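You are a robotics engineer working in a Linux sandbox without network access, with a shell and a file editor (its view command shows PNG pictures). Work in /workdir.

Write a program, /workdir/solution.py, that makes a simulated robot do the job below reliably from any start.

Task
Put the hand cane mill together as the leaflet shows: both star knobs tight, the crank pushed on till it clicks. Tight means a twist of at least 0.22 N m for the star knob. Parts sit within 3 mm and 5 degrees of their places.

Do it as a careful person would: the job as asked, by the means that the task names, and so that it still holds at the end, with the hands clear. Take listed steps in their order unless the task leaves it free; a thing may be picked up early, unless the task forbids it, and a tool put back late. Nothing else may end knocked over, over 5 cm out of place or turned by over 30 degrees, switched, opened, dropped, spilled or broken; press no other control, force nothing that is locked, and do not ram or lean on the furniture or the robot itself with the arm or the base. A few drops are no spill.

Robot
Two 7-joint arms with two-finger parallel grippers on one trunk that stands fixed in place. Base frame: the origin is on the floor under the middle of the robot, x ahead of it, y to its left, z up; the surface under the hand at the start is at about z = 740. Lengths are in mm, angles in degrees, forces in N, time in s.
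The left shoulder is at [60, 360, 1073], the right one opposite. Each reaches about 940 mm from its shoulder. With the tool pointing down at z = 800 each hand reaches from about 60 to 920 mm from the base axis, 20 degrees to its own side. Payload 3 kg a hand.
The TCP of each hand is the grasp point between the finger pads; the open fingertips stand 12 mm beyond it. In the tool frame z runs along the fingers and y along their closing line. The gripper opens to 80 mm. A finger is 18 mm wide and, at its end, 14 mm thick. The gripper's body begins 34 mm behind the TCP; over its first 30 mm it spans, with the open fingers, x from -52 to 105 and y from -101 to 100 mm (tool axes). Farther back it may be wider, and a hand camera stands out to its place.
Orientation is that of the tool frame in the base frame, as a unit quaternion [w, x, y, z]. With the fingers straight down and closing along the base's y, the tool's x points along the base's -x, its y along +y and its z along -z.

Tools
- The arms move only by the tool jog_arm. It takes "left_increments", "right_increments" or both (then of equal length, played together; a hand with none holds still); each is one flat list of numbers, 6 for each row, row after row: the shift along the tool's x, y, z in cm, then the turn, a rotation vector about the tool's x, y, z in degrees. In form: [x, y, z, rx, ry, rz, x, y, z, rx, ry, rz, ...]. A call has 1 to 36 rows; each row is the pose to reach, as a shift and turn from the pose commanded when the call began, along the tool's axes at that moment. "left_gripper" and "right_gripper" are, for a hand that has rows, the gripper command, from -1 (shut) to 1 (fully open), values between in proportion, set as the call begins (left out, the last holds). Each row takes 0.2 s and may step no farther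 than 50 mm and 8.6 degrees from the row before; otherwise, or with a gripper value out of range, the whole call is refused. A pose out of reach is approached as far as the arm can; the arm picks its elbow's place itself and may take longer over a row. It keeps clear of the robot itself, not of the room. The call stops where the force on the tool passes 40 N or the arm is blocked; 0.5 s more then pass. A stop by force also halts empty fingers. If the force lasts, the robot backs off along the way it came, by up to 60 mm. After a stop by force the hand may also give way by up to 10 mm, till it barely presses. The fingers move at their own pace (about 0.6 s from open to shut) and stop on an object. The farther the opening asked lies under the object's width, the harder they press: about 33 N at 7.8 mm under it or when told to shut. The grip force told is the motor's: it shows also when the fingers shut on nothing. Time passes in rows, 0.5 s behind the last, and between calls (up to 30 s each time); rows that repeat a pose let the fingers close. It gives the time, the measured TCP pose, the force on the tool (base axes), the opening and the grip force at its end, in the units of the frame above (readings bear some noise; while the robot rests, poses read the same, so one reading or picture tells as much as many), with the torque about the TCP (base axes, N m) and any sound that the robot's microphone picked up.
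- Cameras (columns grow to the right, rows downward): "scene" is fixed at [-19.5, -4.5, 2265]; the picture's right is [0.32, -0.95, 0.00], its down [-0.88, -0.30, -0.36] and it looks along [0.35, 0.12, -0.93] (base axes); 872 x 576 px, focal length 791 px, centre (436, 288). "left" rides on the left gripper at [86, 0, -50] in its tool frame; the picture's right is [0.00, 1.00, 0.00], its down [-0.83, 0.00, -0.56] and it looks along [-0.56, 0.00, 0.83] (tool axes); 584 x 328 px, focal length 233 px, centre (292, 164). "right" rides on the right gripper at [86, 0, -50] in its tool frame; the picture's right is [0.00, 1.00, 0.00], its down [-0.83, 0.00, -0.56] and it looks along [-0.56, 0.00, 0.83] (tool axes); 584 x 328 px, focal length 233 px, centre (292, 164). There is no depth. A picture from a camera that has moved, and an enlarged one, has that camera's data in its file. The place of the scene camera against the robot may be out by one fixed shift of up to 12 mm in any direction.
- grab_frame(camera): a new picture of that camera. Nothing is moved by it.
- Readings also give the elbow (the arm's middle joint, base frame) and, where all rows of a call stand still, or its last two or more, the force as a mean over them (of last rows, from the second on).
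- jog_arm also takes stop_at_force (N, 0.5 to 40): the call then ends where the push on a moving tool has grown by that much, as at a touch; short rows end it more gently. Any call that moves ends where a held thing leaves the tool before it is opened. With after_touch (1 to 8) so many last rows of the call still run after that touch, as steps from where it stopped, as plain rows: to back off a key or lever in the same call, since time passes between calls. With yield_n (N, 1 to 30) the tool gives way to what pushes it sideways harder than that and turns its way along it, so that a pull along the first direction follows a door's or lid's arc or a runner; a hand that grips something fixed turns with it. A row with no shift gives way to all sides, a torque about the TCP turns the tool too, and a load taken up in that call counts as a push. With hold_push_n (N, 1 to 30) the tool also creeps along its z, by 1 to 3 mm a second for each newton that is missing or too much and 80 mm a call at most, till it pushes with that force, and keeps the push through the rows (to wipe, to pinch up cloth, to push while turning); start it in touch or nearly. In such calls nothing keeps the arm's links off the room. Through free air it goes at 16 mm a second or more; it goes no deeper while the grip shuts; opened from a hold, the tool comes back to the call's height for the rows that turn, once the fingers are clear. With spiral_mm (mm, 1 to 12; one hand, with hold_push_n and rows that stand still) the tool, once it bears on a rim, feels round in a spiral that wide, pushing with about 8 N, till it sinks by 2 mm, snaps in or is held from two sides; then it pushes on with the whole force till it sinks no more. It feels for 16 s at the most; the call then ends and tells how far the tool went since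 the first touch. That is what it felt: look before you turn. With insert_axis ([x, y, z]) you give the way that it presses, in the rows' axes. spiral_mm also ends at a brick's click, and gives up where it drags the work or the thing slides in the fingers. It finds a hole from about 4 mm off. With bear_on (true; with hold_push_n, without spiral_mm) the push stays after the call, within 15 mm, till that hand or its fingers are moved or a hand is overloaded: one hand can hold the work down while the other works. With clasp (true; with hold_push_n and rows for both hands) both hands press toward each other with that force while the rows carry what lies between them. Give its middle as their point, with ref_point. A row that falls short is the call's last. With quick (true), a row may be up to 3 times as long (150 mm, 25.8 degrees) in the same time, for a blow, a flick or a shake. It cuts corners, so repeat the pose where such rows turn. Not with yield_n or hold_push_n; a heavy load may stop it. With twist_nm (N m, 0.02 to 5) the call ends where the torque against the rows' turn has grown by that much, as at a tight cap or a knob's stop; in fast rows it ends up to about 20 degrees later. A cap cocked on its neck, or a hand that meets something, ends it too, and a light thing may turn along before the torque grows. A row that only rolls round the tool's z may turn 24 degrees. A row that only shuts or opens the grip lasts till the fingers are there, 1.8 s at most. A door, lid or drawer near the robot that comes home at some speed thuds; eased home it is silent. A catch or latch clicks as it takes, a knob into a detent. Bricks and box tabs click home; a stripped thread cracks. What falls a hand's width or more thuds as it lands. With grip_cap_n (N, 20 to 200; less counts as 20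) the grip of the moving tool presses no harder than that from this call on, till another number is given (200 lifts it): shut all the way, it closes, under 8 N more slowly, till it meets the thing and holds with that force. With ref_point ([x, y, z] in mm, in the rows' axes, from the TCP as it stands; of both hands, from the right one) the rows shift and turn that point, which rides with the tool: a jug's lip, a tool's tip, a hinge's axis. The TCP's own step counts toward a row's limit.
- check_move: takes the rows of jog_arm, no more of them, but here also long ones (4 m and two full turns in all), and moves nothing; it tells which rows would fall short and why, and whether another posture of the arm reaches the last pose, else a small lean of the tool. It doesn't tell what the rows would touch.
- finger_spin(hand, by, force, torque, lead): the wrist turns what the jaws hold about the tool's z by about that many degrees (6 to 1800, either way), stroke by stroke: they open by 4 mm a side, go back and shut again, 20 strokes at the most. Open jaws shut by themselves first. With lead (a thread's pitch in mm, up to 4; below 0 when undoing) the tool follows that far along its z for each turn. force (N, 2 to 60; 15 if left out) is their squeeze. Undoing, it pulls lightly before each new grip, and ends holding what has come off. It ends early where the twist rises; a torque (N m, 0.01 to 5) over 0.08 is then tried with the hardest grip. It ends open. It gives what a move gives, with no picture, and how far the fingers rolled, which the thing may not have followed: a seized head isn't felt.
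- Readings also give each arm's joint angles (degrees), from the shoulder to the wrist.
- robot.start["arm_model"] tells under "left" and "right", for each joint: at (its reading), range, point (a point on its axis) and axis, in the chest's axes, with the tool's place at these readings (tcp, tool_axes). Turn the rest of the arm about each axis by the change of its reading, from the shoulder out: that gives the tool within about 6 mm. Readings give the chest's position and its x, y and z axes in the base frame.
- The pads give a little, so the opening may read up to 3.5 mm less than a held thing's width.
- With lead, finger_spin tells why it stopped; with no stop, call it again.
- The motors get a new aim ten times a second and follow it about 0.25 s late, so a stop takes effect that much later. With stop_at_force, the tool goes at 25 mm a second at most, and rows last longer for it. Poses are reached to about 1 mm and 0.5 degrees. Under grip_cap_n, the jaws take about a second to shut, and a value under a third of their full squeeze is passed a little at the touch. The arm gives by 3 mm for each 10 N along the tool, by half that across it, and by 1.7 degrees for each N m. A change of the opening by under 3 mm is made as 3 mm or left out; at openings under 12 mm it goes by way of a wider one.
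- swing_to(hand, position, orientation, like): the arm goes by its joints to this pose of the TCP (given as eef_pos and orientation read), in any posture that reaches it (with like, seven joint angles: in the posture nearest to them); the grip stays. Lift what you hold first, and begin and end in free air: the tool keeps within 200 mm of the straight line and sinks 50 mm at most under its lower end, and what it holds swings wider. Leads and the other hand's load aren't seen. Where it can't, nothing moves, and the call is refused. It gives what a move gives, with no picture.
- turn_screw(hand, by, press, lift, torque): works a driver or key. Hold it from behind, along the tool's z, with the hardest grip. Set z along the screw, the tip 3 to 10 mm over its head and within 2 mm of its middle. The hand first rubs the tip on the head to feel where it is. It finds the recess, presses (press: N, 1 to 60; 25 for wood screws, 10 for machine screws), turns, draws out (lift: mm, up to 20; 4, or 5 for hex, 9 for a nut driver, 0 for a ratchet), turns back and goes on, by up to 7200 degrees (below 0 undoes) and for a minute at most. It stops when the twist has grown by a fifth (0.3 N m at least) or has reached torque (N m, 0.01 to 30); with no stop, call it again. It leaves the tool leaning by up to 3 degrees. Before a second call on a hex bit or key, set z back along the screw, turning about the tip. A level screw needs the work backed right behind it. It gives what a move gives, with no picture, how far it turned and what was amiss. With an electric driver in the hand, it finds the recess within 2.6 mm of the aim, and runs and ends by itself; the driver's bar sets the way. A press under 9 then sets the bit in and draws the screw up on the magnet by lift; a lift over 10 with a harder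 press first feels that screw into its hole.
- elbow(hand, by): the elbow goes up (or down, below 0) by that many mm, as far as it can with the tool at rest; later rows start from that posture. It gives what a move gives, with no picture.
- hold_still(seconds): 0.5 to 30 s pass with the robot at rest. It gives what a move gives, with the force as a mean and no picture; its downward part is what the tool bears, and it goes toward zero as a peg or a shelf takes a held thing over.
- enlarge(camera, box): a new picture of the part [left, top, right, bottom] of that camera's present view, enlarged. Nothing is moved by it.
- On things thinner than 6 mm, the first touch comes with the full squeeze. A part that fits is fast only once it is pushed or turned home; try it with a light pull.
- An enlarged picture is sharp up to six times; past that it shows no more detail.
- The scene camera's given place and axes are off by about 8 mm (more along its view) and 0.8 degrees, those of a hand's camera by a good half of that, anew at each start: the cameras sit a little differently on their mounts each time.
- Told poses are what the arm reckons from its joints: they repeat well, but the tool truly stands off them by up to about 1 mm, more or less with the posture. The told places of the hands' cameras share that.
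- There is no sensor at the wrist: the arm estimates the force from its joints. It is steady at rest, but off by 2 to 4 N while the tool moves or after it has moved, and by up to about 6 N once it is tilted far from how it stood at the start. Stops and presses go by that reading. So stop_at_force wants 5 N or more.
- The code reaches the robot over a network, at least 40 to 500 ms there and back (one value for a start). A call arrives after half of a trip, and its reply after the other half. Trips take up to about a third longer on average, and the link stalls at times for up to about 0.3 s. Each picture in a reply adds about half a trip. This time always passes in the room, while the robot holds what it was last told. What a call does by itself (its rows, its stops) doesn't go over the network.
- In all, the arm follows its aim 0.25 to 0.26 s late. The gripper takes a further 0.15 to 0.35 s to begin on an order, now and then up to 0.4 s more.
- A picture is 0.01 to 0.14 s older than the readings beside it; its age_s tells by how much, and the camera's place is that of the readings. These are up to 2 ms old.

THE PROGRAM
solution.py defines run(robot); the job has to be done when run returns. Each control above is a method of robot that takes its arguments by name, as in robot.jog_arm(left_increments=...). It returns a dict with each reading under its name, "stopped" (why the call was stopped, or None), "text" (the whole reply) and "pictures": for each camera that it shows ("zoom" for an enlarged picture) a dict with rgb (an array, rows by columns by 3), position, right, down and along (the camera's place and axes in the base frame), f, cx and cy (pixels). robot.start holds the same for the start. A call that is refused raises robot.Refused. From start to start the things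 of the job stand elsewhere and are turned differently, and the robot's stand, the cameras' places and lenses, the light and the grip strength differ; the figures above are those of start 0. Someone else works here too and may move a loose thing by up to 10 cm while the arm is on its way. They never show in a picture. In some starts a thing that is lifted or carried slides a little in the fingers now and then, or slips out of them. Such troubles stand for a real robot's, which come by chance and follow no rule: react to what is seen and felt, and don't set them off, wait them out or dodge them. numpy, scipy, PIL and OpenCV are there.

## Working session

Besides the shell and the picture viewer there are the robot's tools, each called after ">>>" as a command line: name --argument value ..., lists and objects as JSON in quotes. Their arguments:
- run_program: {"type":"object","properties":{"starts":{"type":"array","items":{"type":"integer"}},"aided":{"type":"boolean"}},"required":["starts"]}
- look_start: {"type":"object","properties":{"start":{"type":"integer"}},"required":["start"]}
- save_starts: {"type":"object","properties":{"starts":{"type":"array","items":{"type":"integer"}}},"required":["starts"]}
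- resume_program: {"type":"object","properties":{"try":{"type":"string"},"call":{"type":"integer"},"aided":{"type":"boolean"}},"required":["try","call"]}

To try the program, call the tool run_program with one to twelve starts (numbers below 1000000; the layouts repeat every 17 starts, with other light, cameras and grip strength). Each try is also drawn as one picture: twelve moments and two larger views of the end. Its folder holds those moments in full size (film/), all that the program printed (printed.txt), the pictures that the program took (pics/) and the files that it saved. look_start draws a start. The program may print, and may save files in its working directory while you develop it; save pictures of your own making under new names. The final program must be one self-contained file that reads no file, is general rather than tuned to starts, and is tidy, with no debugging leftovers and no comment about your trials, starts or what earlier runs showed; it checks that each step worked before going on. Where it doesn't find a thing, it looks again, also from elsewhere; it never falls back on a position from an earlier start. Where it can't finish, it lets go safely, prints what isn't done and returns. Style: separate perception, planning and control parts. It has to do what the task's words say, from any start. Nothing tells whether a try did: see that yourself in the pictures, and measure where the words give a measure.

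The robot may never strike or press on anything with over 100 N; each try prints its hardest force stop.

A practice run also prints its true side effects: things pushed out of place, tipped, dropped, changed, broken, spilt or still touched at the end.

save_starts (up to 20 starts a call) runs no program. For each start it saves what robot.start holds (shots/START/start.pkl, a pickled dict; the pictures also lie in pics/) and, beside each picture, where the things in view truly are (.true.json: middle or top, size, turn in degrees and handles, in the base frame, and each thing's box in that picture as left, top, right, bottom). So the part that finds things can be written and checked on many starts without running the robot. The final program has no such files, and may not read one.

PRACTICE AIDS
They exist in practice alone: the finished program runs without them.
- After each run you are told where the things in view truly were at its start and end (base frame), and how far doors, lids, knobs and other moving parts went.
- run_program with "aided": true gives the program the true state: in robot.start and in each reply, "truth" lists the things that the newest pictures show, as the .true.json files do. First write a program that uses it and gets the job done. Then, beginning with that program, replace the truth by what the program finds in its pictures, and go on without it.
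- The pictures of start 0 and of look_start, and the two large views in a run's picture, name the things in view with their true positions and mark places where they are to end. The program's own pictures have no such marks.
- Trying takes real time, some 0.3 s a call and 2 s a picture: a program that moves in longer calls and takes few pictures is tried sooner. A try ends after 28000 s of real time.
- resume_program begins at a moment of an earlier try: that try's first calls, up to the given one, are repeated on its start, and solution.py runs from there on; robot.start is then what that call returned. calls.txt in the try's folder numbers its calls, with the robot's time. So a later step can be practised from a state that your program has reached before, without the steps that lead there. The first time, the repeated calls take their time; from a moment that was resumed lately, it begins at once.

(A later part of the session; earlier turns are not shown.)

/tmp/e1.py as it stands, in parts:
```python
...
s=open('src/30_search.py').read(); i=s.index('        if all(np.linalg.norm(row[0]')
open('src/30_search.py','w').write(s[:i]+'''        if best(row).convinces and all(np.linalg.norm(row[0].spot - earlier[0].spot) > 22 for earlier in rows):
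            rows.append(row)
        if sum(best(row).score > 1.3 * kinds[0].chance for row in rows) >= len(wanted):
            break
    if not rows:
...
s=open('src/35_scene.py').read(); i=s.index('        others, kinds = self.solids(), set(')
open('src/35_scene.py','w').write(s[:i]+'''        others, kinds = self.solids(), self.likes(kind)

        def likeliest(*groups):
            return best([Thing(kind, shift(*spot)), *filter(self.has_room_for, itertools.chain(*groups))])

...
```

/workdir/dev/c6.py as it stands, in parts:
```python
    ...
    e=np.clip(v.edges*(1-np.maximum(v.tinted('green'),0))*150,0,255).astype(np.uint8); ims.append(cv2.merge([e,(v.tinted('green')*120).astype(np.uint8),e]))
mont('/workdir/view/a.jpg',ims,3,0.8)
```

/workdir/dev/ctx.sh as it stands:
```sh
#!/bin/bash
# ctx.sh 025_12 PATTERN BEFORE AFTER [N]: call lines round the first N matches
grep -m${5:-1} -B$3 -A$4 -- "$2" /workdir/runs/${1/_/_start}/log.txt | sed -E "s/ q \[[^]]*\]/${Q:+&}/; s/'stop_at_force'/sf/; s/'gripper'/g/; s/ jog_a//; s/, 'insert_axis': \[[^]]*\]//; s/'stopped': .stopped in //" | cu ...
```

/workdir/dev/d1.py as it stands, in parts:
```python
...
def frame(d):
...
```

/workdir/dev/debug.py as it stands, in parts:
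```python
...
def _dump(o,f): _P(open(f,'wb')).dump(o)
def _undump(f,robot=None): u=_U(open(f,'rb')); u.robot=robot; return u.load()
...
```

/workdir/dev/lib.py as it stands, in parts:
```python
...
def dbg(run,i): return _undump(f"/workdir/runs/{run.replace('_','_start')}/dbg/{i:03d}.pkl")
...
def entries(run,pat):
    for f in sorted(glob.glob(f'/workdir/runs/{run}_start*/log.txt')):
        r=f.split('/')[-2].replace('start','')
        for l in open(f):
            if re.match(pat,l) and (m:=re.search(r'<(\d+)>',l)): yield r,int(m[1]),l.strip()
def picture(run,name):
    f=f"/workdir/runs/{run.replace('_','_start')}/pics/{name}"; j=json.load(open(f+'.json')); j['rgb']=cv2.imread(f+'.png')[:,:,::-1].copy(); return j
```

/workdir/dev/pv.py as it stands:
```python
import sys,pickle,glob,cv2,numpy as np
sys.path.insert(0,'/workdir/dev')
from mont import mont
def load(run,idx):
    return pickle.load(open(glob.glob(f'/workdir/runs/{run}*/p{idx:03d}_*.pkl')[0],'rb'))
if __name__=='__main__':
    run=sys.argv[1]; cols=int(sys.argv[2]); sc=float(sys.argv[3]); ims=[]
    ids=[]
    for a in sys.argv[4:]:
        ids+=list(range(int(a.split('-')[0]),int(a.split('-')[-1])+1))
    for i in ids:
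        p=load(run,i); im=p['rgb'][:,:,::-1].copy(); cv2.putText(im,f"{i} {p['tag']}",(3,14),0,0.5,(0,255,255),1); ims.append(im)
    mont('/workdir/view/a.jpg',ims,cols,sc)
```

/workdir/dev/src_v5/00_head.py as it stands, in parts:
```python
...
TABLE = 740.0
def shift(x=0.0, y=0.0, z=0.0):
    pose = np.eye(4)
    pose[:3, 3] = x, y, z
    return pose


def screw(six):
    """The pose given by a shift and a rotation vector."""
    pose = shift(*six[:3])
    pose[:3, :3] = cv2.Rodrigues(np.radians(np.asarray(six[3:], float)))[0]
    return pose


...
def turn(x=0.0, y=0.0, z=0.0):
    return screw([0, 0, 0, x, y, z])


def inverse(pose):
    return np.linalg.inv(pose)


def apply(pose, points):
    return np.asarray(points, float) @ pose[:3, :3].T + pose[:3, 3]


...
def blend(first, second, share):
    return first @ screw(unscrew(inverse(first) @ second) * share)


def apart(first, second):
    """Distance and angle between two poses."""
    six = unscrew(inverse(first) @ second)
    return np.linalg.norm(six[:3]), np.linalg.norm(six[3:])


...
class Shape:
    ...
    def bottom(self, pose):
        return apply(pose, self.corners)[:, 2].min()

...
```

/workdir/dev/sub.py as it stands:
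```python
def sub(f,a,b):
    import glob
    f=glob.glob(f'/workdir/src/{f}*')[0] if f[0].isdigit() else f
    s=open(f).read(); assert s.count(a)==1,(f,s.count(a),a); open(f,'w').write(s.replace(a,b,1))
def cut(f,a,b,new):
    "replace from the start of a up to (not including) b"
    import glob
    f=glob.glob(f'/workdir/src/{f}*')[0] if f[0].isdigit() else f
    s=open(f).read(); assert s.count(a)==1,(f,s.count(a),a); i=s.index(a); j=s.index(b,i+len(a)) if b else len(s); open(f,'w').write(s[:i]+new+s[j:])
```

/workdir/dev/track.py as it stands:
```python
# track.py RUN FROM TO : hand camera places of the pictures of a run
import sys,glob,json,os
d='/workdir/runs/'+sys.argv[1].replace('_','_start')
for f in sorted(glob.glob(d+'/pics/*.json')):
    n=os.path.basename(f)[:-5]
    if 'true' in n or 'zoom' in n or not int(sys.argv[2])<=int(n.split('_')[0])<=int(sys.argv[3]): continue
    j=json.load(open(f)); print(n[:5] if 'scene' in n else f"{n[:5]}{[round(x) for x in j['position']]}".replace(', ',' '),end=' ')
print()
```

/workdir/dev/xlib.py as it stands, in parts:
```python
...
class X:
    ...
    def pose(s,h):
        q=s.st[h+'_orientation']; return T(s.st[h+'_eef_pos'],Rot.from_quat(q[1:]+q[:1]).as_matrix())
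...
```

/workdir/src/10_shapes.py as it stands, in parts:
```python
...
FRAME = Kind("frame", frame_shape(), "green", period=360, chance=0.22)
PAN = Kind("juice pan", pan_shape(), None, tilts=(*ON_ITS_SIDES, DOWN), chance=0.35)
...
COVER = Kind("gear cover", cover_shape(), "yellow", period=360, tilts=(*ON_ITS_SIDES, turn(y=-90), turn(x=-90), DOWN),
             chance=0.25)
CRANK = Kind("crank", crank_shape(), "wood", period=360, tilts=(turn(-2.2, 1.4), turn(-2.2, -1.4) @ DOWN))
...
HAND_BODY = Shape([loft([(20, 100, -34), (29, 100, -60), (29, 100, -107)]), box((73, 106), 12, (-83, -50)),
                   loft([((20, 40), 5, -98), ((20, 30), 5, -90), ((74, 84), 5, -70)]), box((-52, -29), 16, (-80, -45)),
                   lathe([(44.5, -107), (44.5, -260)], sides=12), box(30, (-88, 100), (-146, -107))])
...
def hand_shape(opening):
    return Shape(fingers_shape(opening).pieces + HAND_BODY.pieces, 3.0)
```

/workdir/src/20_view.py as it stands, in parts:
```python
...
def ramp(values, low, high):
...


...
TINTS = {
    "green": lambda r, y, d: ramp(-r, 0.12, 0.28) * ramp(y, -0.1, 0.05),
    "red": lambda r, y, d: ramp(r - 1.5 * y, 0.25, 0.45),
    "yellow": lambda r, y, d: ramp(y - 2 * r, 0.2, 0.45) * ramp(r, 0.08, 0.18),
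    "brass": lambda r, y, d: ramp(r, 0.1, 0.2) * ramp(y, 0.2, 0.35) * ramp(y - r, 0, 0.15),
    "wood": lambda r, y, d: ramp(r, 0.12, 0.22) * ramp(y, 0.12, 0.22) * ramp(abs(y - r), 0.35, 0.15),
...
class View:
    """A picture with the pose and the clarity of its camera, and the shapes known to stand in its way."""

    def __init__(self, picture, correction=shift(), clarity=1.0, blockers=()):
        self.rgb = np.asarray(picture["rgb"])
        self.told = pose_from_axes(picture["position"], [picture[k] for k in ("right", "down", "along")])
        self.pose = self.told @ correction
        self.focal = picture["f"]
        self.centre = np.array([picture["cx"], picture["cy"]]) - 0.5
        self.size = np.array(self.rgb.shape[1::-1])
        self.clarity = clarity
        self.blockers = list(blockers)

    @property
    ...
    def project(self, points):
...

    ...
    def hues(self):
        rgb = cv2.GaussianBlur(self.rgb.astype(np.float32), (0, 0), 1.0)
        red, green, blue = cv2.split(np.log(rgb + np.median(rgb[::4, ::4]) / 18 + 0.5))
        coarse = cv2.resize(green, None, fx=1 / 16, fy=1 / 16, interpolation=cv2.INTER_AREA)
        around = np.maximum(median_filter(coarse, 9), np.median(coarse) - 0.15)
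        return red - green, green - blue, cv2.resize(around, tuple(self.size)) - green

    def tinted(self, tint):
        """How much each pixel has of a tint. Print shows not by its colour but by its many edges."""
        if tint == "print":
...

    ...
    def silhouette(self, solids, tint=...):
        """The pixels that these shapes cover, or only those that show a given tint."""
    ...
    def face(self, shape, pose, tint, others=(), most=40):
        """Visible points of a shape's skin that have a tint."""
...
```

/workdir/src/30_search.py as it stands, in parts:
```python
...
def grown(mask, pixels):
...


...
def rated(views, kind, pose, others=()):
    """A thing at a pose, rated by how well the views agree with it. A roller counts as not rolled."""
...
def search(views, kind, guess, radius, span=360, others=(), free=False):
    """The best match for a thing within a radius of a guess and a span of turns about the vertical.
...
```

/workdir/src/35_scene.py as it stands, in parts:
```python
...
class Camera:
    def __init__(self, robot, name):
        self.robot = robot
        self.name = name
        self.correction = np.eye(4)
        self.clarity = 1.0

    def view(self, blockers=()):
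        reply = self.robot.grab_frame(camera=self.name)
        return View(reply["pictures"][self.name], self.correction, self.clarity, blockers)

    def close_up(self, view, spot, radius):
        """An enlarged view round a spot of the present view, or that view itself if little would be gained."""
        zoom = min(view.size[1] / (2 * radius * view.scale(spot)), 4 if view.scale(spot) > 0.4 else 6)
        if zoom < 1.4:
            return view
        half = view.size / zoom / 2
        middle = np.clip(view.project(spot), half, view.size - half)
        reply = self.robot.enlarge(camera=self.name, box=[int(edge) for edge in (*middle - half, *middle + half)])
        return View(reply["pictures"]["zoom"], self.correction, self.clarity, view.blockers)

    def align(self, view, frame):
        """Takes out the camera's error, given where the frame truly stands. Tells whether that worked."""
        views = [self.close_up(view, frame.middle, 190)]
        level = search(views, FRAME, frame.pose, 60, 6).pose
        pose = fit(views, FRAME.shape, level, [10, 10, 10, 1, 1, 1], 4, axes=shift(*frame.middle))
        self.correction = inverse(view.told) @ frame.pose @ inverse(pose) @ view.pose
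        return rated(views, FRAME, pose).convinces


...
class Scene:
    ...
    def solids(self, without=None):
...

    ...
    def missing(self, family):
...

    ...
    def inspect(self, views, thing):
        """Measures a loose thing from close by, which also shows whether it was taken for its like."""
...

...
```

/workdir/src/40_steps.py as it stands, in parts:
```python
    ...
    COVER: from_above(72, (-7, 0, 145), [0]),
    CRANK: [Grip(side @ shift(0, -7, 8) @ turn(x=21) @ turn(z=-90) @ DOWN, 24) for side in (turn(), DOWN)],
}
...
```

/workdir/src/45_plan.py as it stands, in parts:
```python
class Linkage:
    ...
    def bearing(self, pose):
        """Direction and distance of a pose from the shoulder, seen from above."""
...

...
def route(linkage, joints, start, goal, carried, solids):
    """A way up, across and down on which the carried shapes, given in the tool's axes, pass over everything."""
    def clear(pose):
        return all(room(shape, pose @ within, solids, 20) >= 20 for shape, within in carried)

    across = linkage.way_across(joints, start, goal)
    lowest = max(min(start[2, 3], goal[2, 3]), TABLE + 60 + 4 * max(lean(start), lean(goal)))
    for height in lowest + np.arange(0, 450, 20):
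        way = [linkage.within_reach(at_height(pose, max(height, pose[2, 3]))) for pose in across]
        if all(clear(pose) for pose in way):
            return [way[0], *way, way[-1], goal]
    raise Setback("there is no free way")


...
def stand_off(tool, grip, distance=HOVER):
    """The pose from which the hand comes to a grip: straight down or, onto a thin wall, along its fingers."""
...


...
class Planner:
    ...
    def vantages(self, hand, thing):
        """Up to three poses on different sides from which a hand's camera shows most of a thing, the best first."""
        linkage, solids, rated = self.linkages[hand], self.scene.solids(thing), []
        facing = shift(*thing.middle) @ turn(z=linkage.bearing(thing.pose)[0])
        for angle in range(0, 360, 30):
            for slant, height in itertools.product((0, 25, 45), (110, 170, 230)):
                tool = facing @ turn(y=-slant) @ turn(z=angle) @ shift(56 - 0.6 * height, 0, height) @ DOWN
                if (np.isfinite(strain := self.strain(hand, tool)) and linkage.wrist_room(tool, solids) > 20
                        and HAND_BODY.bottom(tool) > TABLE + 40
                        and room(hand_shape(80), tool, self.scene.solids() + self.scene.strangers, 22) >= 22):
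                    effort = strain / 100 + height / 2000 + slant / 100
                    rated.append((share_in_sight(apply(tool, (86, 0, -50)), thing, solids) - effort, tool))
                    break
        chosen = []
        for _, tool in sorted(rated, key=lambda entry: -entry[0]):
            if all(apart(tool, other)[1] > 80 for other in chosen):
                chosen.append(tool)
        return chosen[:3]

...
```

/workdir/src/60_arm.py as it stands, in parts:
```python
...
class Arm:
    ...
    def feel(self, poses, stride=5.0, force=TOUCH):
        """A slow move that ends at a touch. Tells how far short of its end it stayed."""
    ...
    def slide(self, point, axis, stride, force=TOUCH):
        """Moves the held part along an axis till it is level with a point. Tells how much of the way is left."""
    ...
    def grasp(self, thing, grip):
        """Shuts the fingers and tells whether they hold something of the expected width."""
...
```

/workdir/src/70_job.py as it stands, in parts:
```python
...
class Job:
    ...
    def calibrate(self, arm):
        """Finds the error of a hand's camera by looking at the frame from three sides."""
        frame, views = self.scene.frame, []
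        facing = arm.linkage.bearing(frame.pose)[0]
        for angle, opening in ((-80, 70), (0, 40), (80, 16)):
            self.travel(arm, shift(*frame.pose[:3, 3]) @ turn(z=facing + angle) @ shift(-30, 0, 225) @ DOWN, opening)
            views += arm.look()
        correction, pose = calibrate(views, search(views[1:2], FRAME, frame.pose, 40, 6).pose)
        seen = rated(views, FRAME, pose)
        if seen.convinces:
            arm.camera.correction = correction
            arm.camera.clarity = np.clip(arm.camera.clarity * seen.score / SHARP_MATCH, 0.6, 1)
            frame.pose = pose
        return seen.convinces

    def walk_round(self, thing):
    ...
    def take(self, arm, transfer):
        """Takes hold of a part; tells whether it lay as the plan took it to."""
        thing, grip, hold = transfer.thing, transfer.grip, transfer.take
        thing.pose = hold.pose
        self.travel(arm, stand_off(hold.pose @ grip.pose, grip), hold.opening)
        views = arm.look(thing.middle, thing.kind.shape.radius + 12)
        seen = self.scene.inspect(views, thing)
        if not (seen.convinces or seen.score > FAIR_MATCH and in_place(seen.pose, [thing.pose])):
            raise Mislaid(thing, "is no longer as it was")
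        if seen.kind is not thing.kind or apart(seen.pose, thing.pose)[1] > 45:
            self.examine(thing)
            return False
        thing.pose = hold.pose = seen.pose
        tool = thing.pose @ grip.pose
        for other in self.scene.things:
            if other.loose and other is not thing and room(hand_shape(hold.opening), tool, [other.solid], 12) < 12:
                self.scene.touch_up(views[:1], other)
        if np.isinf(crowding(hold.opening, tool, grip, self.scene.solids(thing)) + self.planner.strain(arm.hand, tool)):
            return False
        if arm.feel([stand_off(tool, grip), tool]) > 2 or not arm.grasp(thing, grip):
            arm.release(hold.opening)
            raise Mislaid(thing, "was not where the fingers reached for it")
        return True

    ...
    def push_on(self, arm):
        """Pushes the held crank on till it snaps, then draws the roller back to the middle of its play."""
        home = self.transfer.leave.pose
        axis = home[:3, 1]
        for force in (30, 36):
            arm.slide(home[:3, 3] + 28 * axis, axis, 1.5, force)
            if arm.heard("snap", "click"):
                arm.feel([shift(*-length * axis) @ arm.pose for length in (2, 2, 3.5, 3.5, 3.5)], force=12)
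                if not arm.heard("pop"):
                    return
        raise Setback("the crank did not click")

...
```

```bash
cd /workdir && python3 dev/track.py 042_8842 899 990 | sed 's/_//g'; tail -175 runs/042_start8842/calls.txt | grep -v enlarge | awk '{printf "%s:%d%s ",$1,$2,substr($4,1,1)}'; echo; W=210 dev/ctx.sh 043_8842 "'snap'" 16 6; cat > /tmp/t.py <<'EOF'
from lib import *
ims=[]
for n in '772 776 808 812 843 846 877 884 892'.split():
    p=picture('042_8842',n+'_zoom'); im=cv2.resize(p['rgb'][:,:,::-1],(438,246),interpolation=cv2.INTER_AREA).copy(); cv2.putText(im,n,(5,20),0,.6,(255,0,255),2); ims.append(im)
cv2.imwrite('view/a.jpg',np.vstack([np.hstack(ims[i:i+3]) for i in range(0,len(ims),3)]))
EOF
dev/py /tmp/t.py
```

```text
899r[500 -61 1440] 902r[599 -87 913] 906r[418 -155 913] 908r[545 -211 913] 913l[490 -233 900] 919l[609 97 948] 922l[611 121 947] 930l[610 109 1039] 
692:1690j 693:1690g 695:1693j 696:1696s 697:1697j 698:1701s 699:1702g 700:1708j 701:1713j 702:1713g 703:1717j 704:1718j 705:1720j 706:1723j 707:1724g 708:1725j 709:1726j 710:1729j 711:1729g 712:1730j 713:1731j 714:1732j 715:1734j 716:1739j 717:1742j 718:1745j 719:1748j 720:1748g 721:1752j 722:1754j 723:1755j 724:1758j 725:1762s 726:1764j 727:1769s 728:1769g 729:1775j 730:1775g 731:1779j 732:1780e 733:1781g 734:1785j 735:1786e 736:1786g 737:1792j 738:1792g 739:1796j 740:1797j 741:1799j 742:1802j 743:1802g 744:1804j 745:1805j 746:1807j 747:1807g 748:1809j 749:1811j 750:1815j 751:1818j 752:1821j 753:1825j 754:1825g 755:1829j 756:1831j 757:1832j 758:1835j 759:1840s 760:1842j 761:1846s 762:1846g 763:1852j 764:1852g 765:1856j 766:1858e 767:1858g 768:1862j 769:1863e 770:1863g 771:1869j 772:1869g 773:1873j 774:1874j 775:1876j 776:1879j 777:1879g 778:1881j 779:1883j 780:1884g 781:1885j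 782:1887j 783:1892j 784:1895j 785:1898j 786:1901j 787:1901g 788:1905j 789:1907j 790:1908j 791:1911j 792:1916s 793:1918j 794:1923s 795:1923g 796:1929j 797:1929g 798:1933j 799:1934e 800:1934g 801:1939j 802:1940e 803:1940g 804:1946j 805:1946g 806:1950j 807:1951j 808:1953j 809:1956j 810:1957g 811:1958j 812:1959j 813:1960j 814:1961j 815:1962j 816:1964j 817:1964g 818:1966j 819:1967j 820:1969j 821:1973j 822:1976j 823:1979j 824:1985j 825:1985g 826:1990j 827:1991j 828:1993j 829:1996j 830:2000s 831:2002j 832:2006s 833:2006g 834:2011j 835:2012g 836:2017j 837:2019j 838:2021e 839:2021g 840:2025j 841:2025g 842:2030j 843:2034s 844:2038s 845:2042j 846:2042g 848:2047j 849:2048j 850:2050j 851:2056j 852:2056g 853:2057j 854:2060j 855:2060g 856:2061j 857:2062j 858:2064j 859:2069j 860:2071j 861:2073j 862:2075j 863:2075g 865:2079j 866:2082s 
  705 1682s r n20 {g: -0.05} [707.3 -190.9 826.0] F [0 -1 -1] M [0.25 -0.08 0.05] w 38.2 
inspect crank  0.49 [-3.2 -0.8 -0.1 0.0 0.0 -0.0]  <84>
  707 1686s r n15 {sf: 8.0} [702.9 -192.5 761.0] F [-0 -2 -1] M [0.32 -0.21 0.19] w 38.2 
  708 1687s r n1 {'grip_cap_n': 200, g: -1.0} [702.7 -192.6 760.9] F [-1 -2 -1] M [0.29 -0.26 0.21] w 23.6 
  709 1689s r n5  [702.3 -192.2 825.5] F [0 0 -3] M [0.19 0.00 -0.01] w 23.6 
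  710 1692s r n12  [606.8 35.6 868.6] F [-1 -0 -3] M [0.25 -0.09 0.10] w 23.6 
held crank 0.54 [-0.4 -0.0 -0.5 0.3 0.4 -0.0]  <85>
remeasure frame False [0.0 0.0 0.0 -0.0 -0.0 -0.0]
  712 1694s r n2 {sf: 8.0} [606.8 36.0 868.7] F [-1 1 -4] M [0.23 -0.12 0.02] w 23.6 
  713 1696s r n9 {sf: 8.0} [607.9 58.5 868.5] F [-1 1 -3] M [0.06 -0.31 -0.01] w 23.6 
held crank 0.58 [-0.1 0.0 -0.0 0.1 0.3 0.1]  <86>
remeasure frame False [0.0 0.0 0.0 -0.0 -0.0 -0.0]
  715 1698s r n2 {sf: 8.0} [607.0 58.5 868.5] F [-1 2 -3] M [0.02 -0.12 0.01] w 23.6 
  716 1699s r n1 {sf: 8.0} [608.7 58.4 867.9] F [-2 2 -3] M [-0.02 -0.15 0.13] w 23.6 
  717 1700s r n1 {sf: 8.0} [607.9 57.8 868.9] F [-2 2 -3] M [-0.03 -0.12 0.07] w 23.6 
  718 1702s r n7 {sf: 8.0} [608.6 74.2 869.1] F [-2 -0 -3] M [0.14 -0.18 0.05] w 23.6 
  719 1706s r n26 {sf: 30} [610.4 87.4 869.0] F [0 -3 -2] M [0.05 -0.02 0.08] w 23.6 ## {row 19 (right hand): TOUCH", 'heard': 'snap'}
  720 1708s r n5 {sf: 12} [609.1 84.9 869.0] F [0 2 -5] M [0.18 -0.02 -0.10] w 23.6 
  721 1709s r n1 {g: -0.22} [609.1 84.9 869.2] F [-1 0 -2] M [0.16 -0.06 -0.05] w 30.6 
  722 1712s r n8  [607.1 51.5 960.6] F [0 -0 -2] M [0.20 -0.20 0.10] w 30.6 
confirm crank True 0.70 vis 0.88 [0.0 -1.1 0.4 0.4 0.1 0.2]  <87>
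  725 1716s r n10  [507.4 -24.0 1080.6] F [-0 0 0] M [-0.01 -0.13 0.00] w 30.6 
  726 1721s r swing n0  [99.6 -690.6 1133.1] F [-1 0 -0] M [-0.03 -0.20 -0.05] w 30.6 Traceback (most recent call last):
  File "/tmp/t.py", line 4, in <module>
    p=picture('042_8842',n+'_zoom'); im=cv2.resize(p['rgb'][:,:,::-1],(438,246),interpolation=cv2.INTER_AREA).copy(); cv2.putText(im,n,(5,20),0,.6,(255,0,255),2); ims.append(im)
  File "/workdir/dev/lib.py", line 26, in picture
    f=f"/workdir/runs/{run.replace('_','_start')}/pics/{name}"; j=json.load(open(f+'.json')); j['rgb']=cv2.imread(f+'.png')[:,:,::-1].copy(); return j
                                                                            ~~~~^^^^^^^^^^^
FileNotFoundError: [Errno 2] No such file or directory: '/workdir/runs/042_start8842/pics/772_zoom.json'
```

```bash
cd /workdir && for f in runs/0[2-4][0-9]_*/log.txt; do r=$(grep "stop_at_force': 3[06]}" $f | sed -E "s/.* ([lr]) jog_a n([0-9]+) \{'stop_at_force': (3.)\}/\1n\2f\3/; s/ \[.*row ([0-9]+)/r\1/; s/ \((left|right).*snap.*/S/; s/ [\[(].*//" | tr '\n' ','); [ -n "$r" ] && echo -n "$(echo $f | sed 's/runs.//;s/start//;s/.log.txt//'):$r "; done; echo; grep "stop_at_force': 30}" runs/043_start8842/log.txt | cut -c150-700; sed -n '712,719p;748,753p;781,786p;818,823p;856,861p' runs/042_start8842/calls.txt | awk '{printf "%s:%.1f ",$1,$2-p;p=$2}'; cat > /tmp/t.py <<'EOF'
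from lib import *
ims=[]
for n in '771_right 775_right 784_right 807_right 811_right 845_right 883_right 919_left 922_left'.split():
    p=picture('042_8842',n); im=cv2.resize(p['rgb'][140:,146:438,::-1],(438,282),interpolation=cv2.INTER_CUBIC).copy(); cv2.putText(im,n,(5,20),0,.6,(255,0,255),2); ims.append(im)
cv2.imwrite('view/a.jpg',np.vstack([np.hstack(ims[i:i+3]) for i in range(0,len(ims),3)]))
EOF
dev/py /tmp/t.py
```

```text
021_7:rn12f30, 025_12:rn26f30r18S, 025_13:rn26f30r19S, 025_15:rn27f30r19S, 025_16:ln27f30r20S, 025_4:rn26f30r19S, 027_1:ln26f30r19S, 027_11:rn26f30r18S, 027_3:rn26f30r19S, 027_9:rn26f30r18S, 037_17:ln27f30r21S, 037_18:rn26f30r18S, 037_19:rn26f30r17S, 037_20:rn27f30r19S, 037_22:rn26f30r19S, 037_23:rn27f30r21S, 037_24:rn26f30r20S, 037_25:rn27f30r19S, 037_30:rn27f30r19S, 038_21:rn27f30r18S, 038_27:rn27f30r19S, 038_28:rn26f30r19S, 038_29:rn27f30r18S, 038_31:rn26f30r19S, 038_32:rn27f30r19S, 038_33:ln26f30r20S, 038_35:rn26f30r19S, 038_44:rn26f30r18S, 041_34:ln26f30r20S, 041_36:rn27f30r19S, 041_37:rn26f30r18S, 041_38:rn26f30r19S, 041_39:rn27f30r20S, 041_40:rn26f30r19S, 041_41:rn26f30r18S, 041_42:rn27f30r20S, 041_43:rn26f30r19S, 041_45:rn27f30r20S, 043_5796:ln26f30r20S, 043_8842:rn26f30r19S, 
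pped in row 19 (right hand): TOUCH", 'heard': 'snap'}
712:1730.6 713:0.9 714:0.9 715:2.1 716:4.7 717:2.9 718:2.9 719:3.5 748:60.7 749:1.9 750:4.8 751:3.0 752:2.9 753:3.6 781:59.9 782:2.1 783:4.6 784:3.1 785:2.9 786:3.3 818:64.8 819:0.9 820:2.1 821:4.6 822:3.0 823:2.9 856:82.3 857:0.9 858:1.9 859:5.1 860:1.7 861:1.6 
```

View /workdir/view/a.jpg

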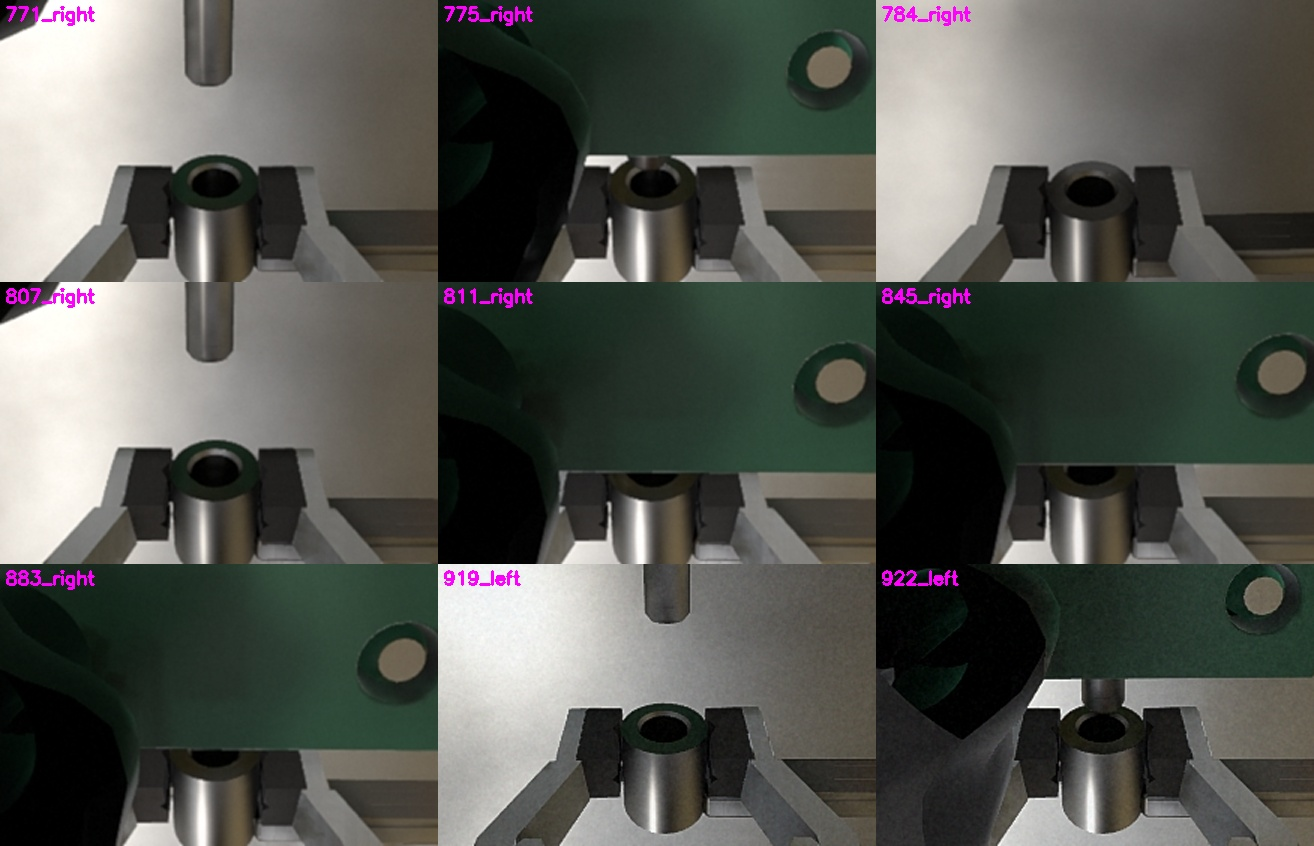

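```bash
cd /workdir; cat > solution.py <<'EOF'
import numpy as np
from scipy.spatial.transform import Rotation as R
def run(robot):
    r=robot.start; a=np.array([0.052,0.9986,0])
    def show(r): print(np.round(r['right_eef_pos'],1),np.round(r['right_force']),np.round(r['right_moment'],2),np.round(R.from_quat(np.roll(r['right_orientation'],-1)).as_matrix()[:,2],3),r.get('heard'),(r.get('stopped') or '')[:40])
    show(r); M=R.from_quat(np.roll(r['right_orientation'],-1)).as_matrix()
    for d in (6,4,3,3,3,3,3,3,3):
        v=M.T@a*d/10
        r=robot.jog_arm(right_increments=[*v/2,0,0,0]+[*v,0,0,0]*4); show(r)
        if r.get('stopped') or r.get('heard'): break
        if abs(r['right_force'][1])>28:
            robot.grab_frame(camera='scene'); break
EOF
```

```text
(no output)
```

>>> resume_program --try "042_start8842" --call 715

```text
start 8842: the program ran to its end; ended at 1748 s after 8 calls; force stops 0; side effects: mill tall is still touched; mill top is still touched; mill crank is still touched; picture: runs/044_start8842/film.png
truly, at the start (base frame, mm): juice pan middle [449.0, 291.0, 752.0], turned -43.0 degrees; pulp sieve middle [651.0, 596.0, 750.0], turned -52.0 degrees; low bearing block middle [603.0, -355.0, 749.0], turned 16.0 degrees; tall bearing block middle [651.0, -267.0, 764.0], turned 83.0 degrees; pinned bearing block middle [822.0, -10.0, 755.0], turned -27.0 degrees; rubber buffer middle [659.0, -16.0, 748.0], turned -142.0 degrees; low bearing block middle [650.0, 30.0, 749.0], turned -103.0 degrees; tall bearing block middle [898.0, -185.0, 764.0], turned 166.0 degrees; pinned bearing block middle [498.0, -24.0, 755.0], turned -165.0 degrees; rubber buffer middle [730.0, -140.0, 748.0], turned 179.0 degrees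; short roller middle [726.0, 360.0, 776.0], turned 4.0 degrees; long roller middle [811.0, 354.0, 776.0], turned 4.0 degrees; bridge plate middle [796.0, 120.0, 759.0], turned -70.0 degrees; gear cover middle [861.0, 562.0, 811.0], turned -56.0 degrees; star knob middle [690.0, -78.0, 754.0], turned -124.0 degrees; star knob middle [385.0, -149.0, 754.0], turned 118.0 degrees
truly, at the end (base frame, mm): juice pan middle [613.0, 168.0, 762.0], turned -93.0 degrees; pulp sieve middle [613.0, 169.0, 772.0], turned -93.0 degrees; tall bearing block middle [611.0, 112.0, 837.0], turned 87.0 degrees; pinned bearing block middle [617.0, 228.0, 876.0], turned 87.0 degrees; rubber buffer middle [611.0, 111.0, 887.0], turned 124.0 degrees; low bearing block middle [617.0, 228.0, 803.0], turned -93.0 degrees; tall bearing block middle [617.0, 228.0, 836.0], turned 87.0 degrees; pinned bearing block middle [611.0, 112.0, 876.0], turned -93.0 degrees; rubber buffer middle [618.0, 228.0, 887.0], turned 177.0 degrees; short roller middle [615.0, 180.0, 812.0], turned -3.0 degrees; long roller middle [614.0, 169.0, 861.0], turned -2.0 degrees; bridge plate middle [614.0, 170.0, 901.0], turned -93.0 degrees; gear cover middle [619.0, 262.0, 821.0], turned -93.0 degrees; star knob middle [590.0, 113.0, 920.0], turned -143.0 degrees; star knob middle [638.0, 227.0, 920.0], turned 164.0 degrees; crank middle [653.0, 42.0, 859.0], turned -2.0 degrees
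[608.8  72.7 868.2] [-1. -2. -1.] [ 0.45 -0.22  0.1 ] [ 0.026  0.341 -0.94 ] None 
[609.   78.8 868.4] [-1. -2. -1.] [ 0.44 -0.21  0.13] [ 0.026  0.341 -0.94 ] None 
[609.4  82.3 868.5] [-1. -3. -2.] [ 0.25 -0.18  0.12] [ 0.026  0.341 -0.94 ] None 
[609.9  84.9 868.5] [-1. -3. -0.] [ 0.12 -0.13  0.2 ] [ 0.025  0.338 -0.941] None 
[610.1  85.2 868.5] [-2. -9.  0.] [ 0.16 -0.11  0.24] [ 0.022  0.338 -0.941] None 
[610.3  85.4 868.6] [ -5. -15.   2.] [ 0.1  -0.15  0.22] [ 0.024  0.334 -0.942] None 
[610.9  86.3 868.2] [ -5. -19.   2.] [-0.01 -0.17  0.28] [ 0.024  0.331 -0.943] None 
[611.4  87.2 868.3] [ -8. -24.   2.] [ 0.01 -0.16  0.35] [ 0.022  0.33  -0.944] None 
[611.5  87.4 868.5] [-11. -32.   4.] [-0.1  -0.25  0.46] [ 0.021  0.325 -0.946] snap
```

```bash
cd /workdir; cat > /tmp/e.py <<'EOF'
from sub import *
sub('40','shift(0, -7, 8) @ turn(x=21)','shift(0, -7.5, 9.5) @ turn(x=21)')
sub('70','''        if arm.feel([stand_off(tool, grip), tool]) > 2 or not arm.grasp(thing, grip):
''','''        arrived = arm.feel([stand_off(tool, grip), tool]) < 2
        if arrived and thing.kind is CRANK and transfer.seat:
            # The fingers go back against the crank's arm, so that their tips stay off the bearing blocks.
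            arm.feel([shift(*-1.5 * thing.pose[:3, 1]) @ arm.pose] * 3)
        if not (arrived and arm.grasp(thing, grip)):
''')
sub('70','''        for force in (30, 36):
            arm.slide(home[:3, 3] + 28 * axis, axis, 1.5, force)
''','''        for stride, force in ((1.5, 30), (0.6, 35)):
            arm.slide(home[:3, 3] + 28 * axis, axis, stride, force)
''')
sub('45','''    """A way up, across and down on which the carried shapes, given in the tool's axes, pass over everything."""''',
'''    """A way up, across and gently down on which the carried shapes, given in the tool's axes, pass over everything."""''')
sub('45','''            return [way[0], *way, way[-1], goal]
''','''            shares = np.linspace(0, 1, int(apart(way[-1], goal)[0] / 14) + 2)
            return [way[0], *way, *(blend(way[-1], goal, share) for share in shares)]
''')
sub('45','''        facing = shift(*thing.middle) @ turn(z=linkage.bearing(thing.pose)[0])
''','''        facing = shift(*thing.middle) @ turn(z=linkage.bearing(thing.pose)[0])
        astray = self.scene.missing([COVER, PAN]) + [thing.kind] * thing.doubtful
        floor = TABLE + 12 + 143 * (COVER in astray or PAN in astray)
''')
sub('45','and HAND_BODY.bottom(tool) > TABLE + 40\n','and HAND_BODY.bottom(tool) > TABLE + 40 and hand_shape(80).bottom(tool) > floor\n')
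EOF
dev/py /tmp/e.py; cat > dev/w1.py <<'EOF'
from lib import *
rows=[]; casts={}
def table_hue(views,frame):
    H=[]
    for v in views:
        d=np.linalg.norm(v.ground-apply(frame,(0,18,0)),axis=-1)
        m=(d<260)&(grown(v.silhouette([(FRAME.shape,frame),*v.blockers]),8)==0)
        H.append(np.stack(v.hues[:2],-1)[m])
    H=np.vstack(H); return np.median(H,0)
for run in ('037','038','041','043','025','027'):
    cams={}
    for r,i,l in entries(run,'calib'):
        views,fr=dbg(r,i); six=[float(x) for x in re.search(r'frame \[(.*?)\]',l)[1].split()]
        cams.setdefault(r,[]).append((inverse(views[0].told)@views[0].pose,table_hue(views,screw(six))))
    for r,i,l in entries(run,'inspect'):
        if float(re.search(r' (0\.\d\d) ',l)[1])<0.25 or '->' in l: continue
        try: views,(s,th)=dbg(r,i)
        except Exception as e: continue
        if not th.kind.tint: continue
        v=views[0]; c=inverse(v.told)@v.pose; k=int(np.argmin([apart(c,x)[0] for x,_ in cams[r]])); cast=cams[r][k][1]
        P=v.face(th.kind.shape,th.pose,th.kind.tint,s.solids(th),150)
        if len(P)<10: continue
        cc,rr=np.round(v.project(P)).astype(int).T
        rows.append((r,i,k,th.kind.tint,*cast,*[np.median(h[rr,cc]) for h in v.hues],v.tinted(th.kind.tint)[rr,cc].mean()))
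    casts.update({r:[x[1] for x in c] for r,c in cams.items()})
pickle.dump((rows,casts),open('/tmp/w1.pkl','wb'))
C=np.array([x for c in casts.values() for x in c]); print('cast mean',C.mean(0),'sd',C.std(0),C.min(0),C.max(0),len(C),casts['043_5796'])
for t in TINTS:
    A=np.array([x[4:] for x in rows if x[3]==t]); 
    print(t,len(A),'hue',A[:,2:4].mean(0),'sd',A[:,2:4].std(0),'sd balanced',(A[:,2:4]-A[:,:2]).std(0),'tinted pct',np.percentile(A[:,5],(0,2,10,50)))
EOF
timeout 550 dev/py dev/w1.py
```

```text
cast mean [-0.    0.05] sd [0.03 0.04] [-0.13 -0.03] [0.06 0.14] 96 [array([-0.13, -0.  ], dtype=float32), array([-0.01,  0.05], dtype=float32)]
green 52 hue [-0.39  0.22] sd [0.09 0.07] sd balanced [0.08 0.05] tinted pct [0.59 0.73 0.83 0.92]
red 108 hue [1.08 0.13] sd [0.07 0.05] sd balanced [0.06 0.02] tinted pct [0.62 0.73 0.76 0.87]
yellow 185 hue [0.23 0.85] sd [0.04 0.4 ] sd balanced [0.02 0.41] tinted pct [0.05 0.05 0.12 0.54]
brass 395 hue [0.28 0.58] sd [0.04 0.08] sd balanced [0.02 0.06] tinted pct [0.39 0.6  0.74 0.86]
wood 50 hue [0.3  0.31] sd [0.05 0.05] sd balanced [0.02 0.03] tinted pct [0.44 0.52 0.71 0.9 ]
black 269 hue [0.01 0.06] sd [0.04 0.05] sd balanced [0.01 0.03] tinted pct [0.4  0.59 0.74 0.91]
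```

```bash
cd /workdir && cat > /tmp/t.py <<'EOF'
import pickle,numpy as np,collections
rows,casts=pickle.load(open('/tmp/w1.pkl','rb')); D=collections.defaultdict(list)
for x in rows:
    if x[3]=='yellow': D[x[0],x[2]].append((x[1],*x[4:]))
for k,v in sorted(D.items(),key=lambda e:min(x[-1] for x in e[1]))[:12]:
    w=min(v,key=lambda x:x[-1]); print(k,len(v),w[0],np.round(w[1:],2))
EOF
dev/py /tmp/t.py; for k in "identify gear" "inspect gear" "held gear" "confirm gear"; do echo -n "$k: "; cat runs/0{37,38,41,43}_*/log.txt | grep "^$k" | grep -o " 0\.[0-9][0-9] " | sort -n | awk '{a[NR]=$1}END{print NR,a[1],a[2],a[3],a[4],a[5],a[6],a[int(NR/4)],a[int(NR/2)]}'; done
```

```text
('027_11', 0) 15 106 [0.05 0.11 0.28 0.5  0.57 0.05]
('027_5', 0) 15 96 [-0.01  0.04  0.21  0.4   0.52  0.05]
('043_8842', 0) 2 79 [0.01 0.03 0.23 0.41 0.59 0.07]
('041_36', 0) 2 86 [-0.04  0.01  0.19  0.39  0.58  0.08]
('037_18', 0) 1 79 [-0.06 -0.01  0.18  0.44  0.69  0.08]
('041_39', 0) 1 77 [-0.05  0.03  0.2   0.58  0.54  0.09]
('037_25', 0) 2 73 [0.04 0.07 0.29 0.59 0.65 0.1 ]
('037_22', 0) 1 81 [0.01 0.07 0.26 0.62 0.47 0.11]
('037_19', 0) 2 94 [-0.04 -0.01  0.18  0.33  0.57  0.13]
('037_20', 0) 2 80 [0.05 0.1  0.24 0.49 0.46 0.13]
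('027_1', 0) 14 80 [-0.03  0.04  0.16  0.32  0.72  0.14]
('038_35', 0) 1 71 [-0.01  0.04  0.2   0.32  0.76  0.14]
identify gear: 62 0.00 0.00 0.00 0.00 0.00 0.00 0.00 0.45
inspect gear: 57 0.27 0.27 0.28 0.29 0.29 0.29 0.39 0.55
held gear: 106 0.30 0.33 0.36 0.37 0.37 0.38 0.44 0.51
confirm gear: 60 0.28 0.35 0.36 0.36 0.36 0.37 0.41 0.53
```

```bash
cd /workdir && cat > /tmp/e.py <<'EOF'
from sub import *
sub('20','''    """A picture with the pose and the clarity of its camera, and the shapes known to stand in its way."""

    def __init__(self, picture, correction=shift(), clarity=1.0, blockers=()):
''','''    """A picture with the pose, clarity and colour cast of its camera, and the shapes known to stand in its way."""

    def __init__(self, picture, correction=shift(), clarity=1.0, blockers=(), cast=(0, 0)):
''')
sub('20','''        self.clarity = clarity
''','''        self.clarity = clarity
        self.cast = np.float32(cast)
''')
sub('20','return red - green, green - blue, cv2','return red - green - self.cast[0], green - blue - self.cast[1], cv2')
sub('35','''        self.clarity = 1.0
''','''        self.clarity = 1.0
        self.cast = np.zeros(2)
''')
sub('35','self.correction, self.clarity, blockers)','self.correction, self.clarity, blockers, self.cast)')
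sub('35','self.correction, self.clarity, view.blockers)\n','''self.correction, self.clarity, view.blockers, self.cast)

    def balance(self, views, frame):
        """Takes out the camera's colour cast: the table round the frame is of a slightly warm grey."""
        hues = []
        for view in views:
            near = np.linalg.norm(view.ground - frame.pose[:3, 3], axis=-1) < 260
            free = grown(view.silhouette([frame.solid, *view.blockers]), 8) == 0
            hues.append(np.stack(view.hues[:2], -1)[near & free] + view.cast)
        self.cast = np.median(np.vstack(hues), axis=0) - (0, 0.05)
''')
sub('35','''        views = [self.close_up(view, frame.middle, 190)]
''','''        self.balance([view], frame)
        views = [self.close_up(view, frame.middle, 190)]
''')
sub('70','''            frame.pose = pose
        return seen.convinces''','''            frame.pose = pose
            arm.camera.balance(views, frame)
        return seen.convinces''')
EOF
dev/py /tmp/e.py; echo "View.cast=np.float32([0,0]); Camera.cast=np.zeros(2)" >> dev/lib.py; sed -n '/^class _P/,/^def _dump/p' dev/debug.py | head -30; grep -n "held_pose\|'identify'\|'confirm'" dev/hooks.py | grep -o "_shot.*"; cat > dev/w2.py <<'EOF'
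# collects true views of the cover -> /tmp/w2.pkl
from lib import *; from lib import _dump
rows,casts=pickle.load(open('/tmp/w1.pkl','rb')); out=[]; n={}
for r,i,k,t,*x in rows:
    if t=='yellow' and n.get(r,0)<2:
        n[r]=n.get(r,0)+1
        views,(s,th)=dbg(r,i); seen=s.inspect(views,th); out.append((r,i,views,np.array(x[:2])-(0,.05),seen.pose,s.solids(th)))
_dump(out,'/tmp/w2.pkl'); print(len(out))
EOF
timeout 500 dev/py dev/w2.py
```

```text
class _P(_pk.Pickler):
    def persistent_id(s,o):
        if isinstance(o,_Robot): return 'robot'
        if isinstance(o,(Kind,Shape,Seat)):
            for k,v in _consts().items():
                if v is o: return k
        if isinstance(o,Shape): return ('shape',[(p.corners,p.tint) for p in o.pieces],o.spacing)
        if isinstance(o,View): return ('view',cv2.imencode('.png',o.rgb)[1],o.told,o.pose,o.focal,o.centre,o.blockers,o.clarity)
        if isinstance(o,type) and o.__name__ in globals() and o.__module__==Shape.__module__: return ('class',o.__name__)
class _U(_pk.Unpickler):
    robot=None
    def persistent_load(s,k):
        if k=='robot': return s.robot
        if isinstance(k,str): return _consts()[k]
        if k[0]=='class': return globals()[k[1]]
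        if k[0]=='shape': return Shape([Piece(*p) for p in k[1]],k[2])
        v=View.__new__(View); v.rgb=cv2.imdecode(k[1],1); v.told,v.pose,v.focal,v.centre,v.blockers,v.clarity=(*k[2:],1.0)[:6]; v.size=np.array(v.rgb.shape[1::-1]); return v
def _dump(o,f): _P(open(f,'wb')).dump(o)
_shot('held',views,[r.solid],(th,tool,others))))
_shot('conf',views,[th.solid],(s,th,b))))
_shot('id',views,[s.things[-1].solid]*int(r),(s,kind,spot,g,r))))
71
```

```bash
cd /workdir && sed -i 's/o.blockers,o.clarity)/o.blockers,o.clarity,o.cast)/; s/v.size=np.array(v.rgb.shape\[1::-1\]); return v/v.cast=k[8] if len(k)>8 else np.float32([0,0]); v.size=np.array(v.rgb.shape[1::-1]); return v/' dev/debug.py && cat > dev/w3.py <<'EOF'
from lib import *; from lib import _undump
D=_undump('/tmp/w2.pkl')
C={'old':TINTS['yellow'],
 'a':lambda r,y,d: ramp(y-r,0.05,0.2)*ramp(r,0.08,0.17),
 'b':lambda r,y,d: ramp(y-2*r+0.8*np.clip(d,0,1),0.2,0.45)*ramp(r,0.08,0.17),
 'c':lambda r,y,d: ramp(y-1.3*r,0.0,0.15)*ramp(r,0.08,0.17),
 'd':lambda r,y,d: (0.75*ramp(y-r,0.05,0.15)+0.25*ramp(y-2*r,0.2,0.45))*ramp(r,0.08,0.17)}
R={k:[] for k in ['raw',*C]}; ims=[]
while D:
    r,i,views,cast,pose,others=D.pop()
    TINTS['yellow']=C['old']; R['raw'].append(rated(views,COVER,pose,others).score)
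    for v in views: v.cast=np.float32(cast); v.__dict__.pop('hues',None)
    row=[views[0].rgb[:,:,::-1]]
    for k,f in C.items():
        TINTS['yellow']=f; R[k].append(rated(views,COVER,pose,others).score)
        if k in 'abd': row.append(cv2.cvtColor(np.uint8(255*views[0].tinted('yellow')),cv2.COLOR_GRAY2BGR))
    ims.append((R['old'][-1],r,cv2.resize(np.hstack(row),None,fx=.55,fy=.55,interpolation=cv2.INTER_AREA)))
for k,v in R.items(): print(k,np.percentile(v,(0,5,10,25,50)))
ims=list({r:(s,im) for s,r,im in sorted(ims,key=lambda e:e[0])}.values())
cv2.imwrite('view/a.jpg',np.vstack([im for _,im in ims[:4]]))
EOF
timeout 500 dev/py dev/w3.py
```

```text
raw [0.24 0.28 0.29 0.38 0.57]
old [0.24 0.28 0.3  0.41 0.57]
a [0.38 0.55 0.56 0.65 0.72]
b [0.4  0.53 0.55 0.6  0.67]
c [0.38 0.55 0.56 0.64 0.71]
d [0.39 0.53 0.55 0.6  0.67]
```

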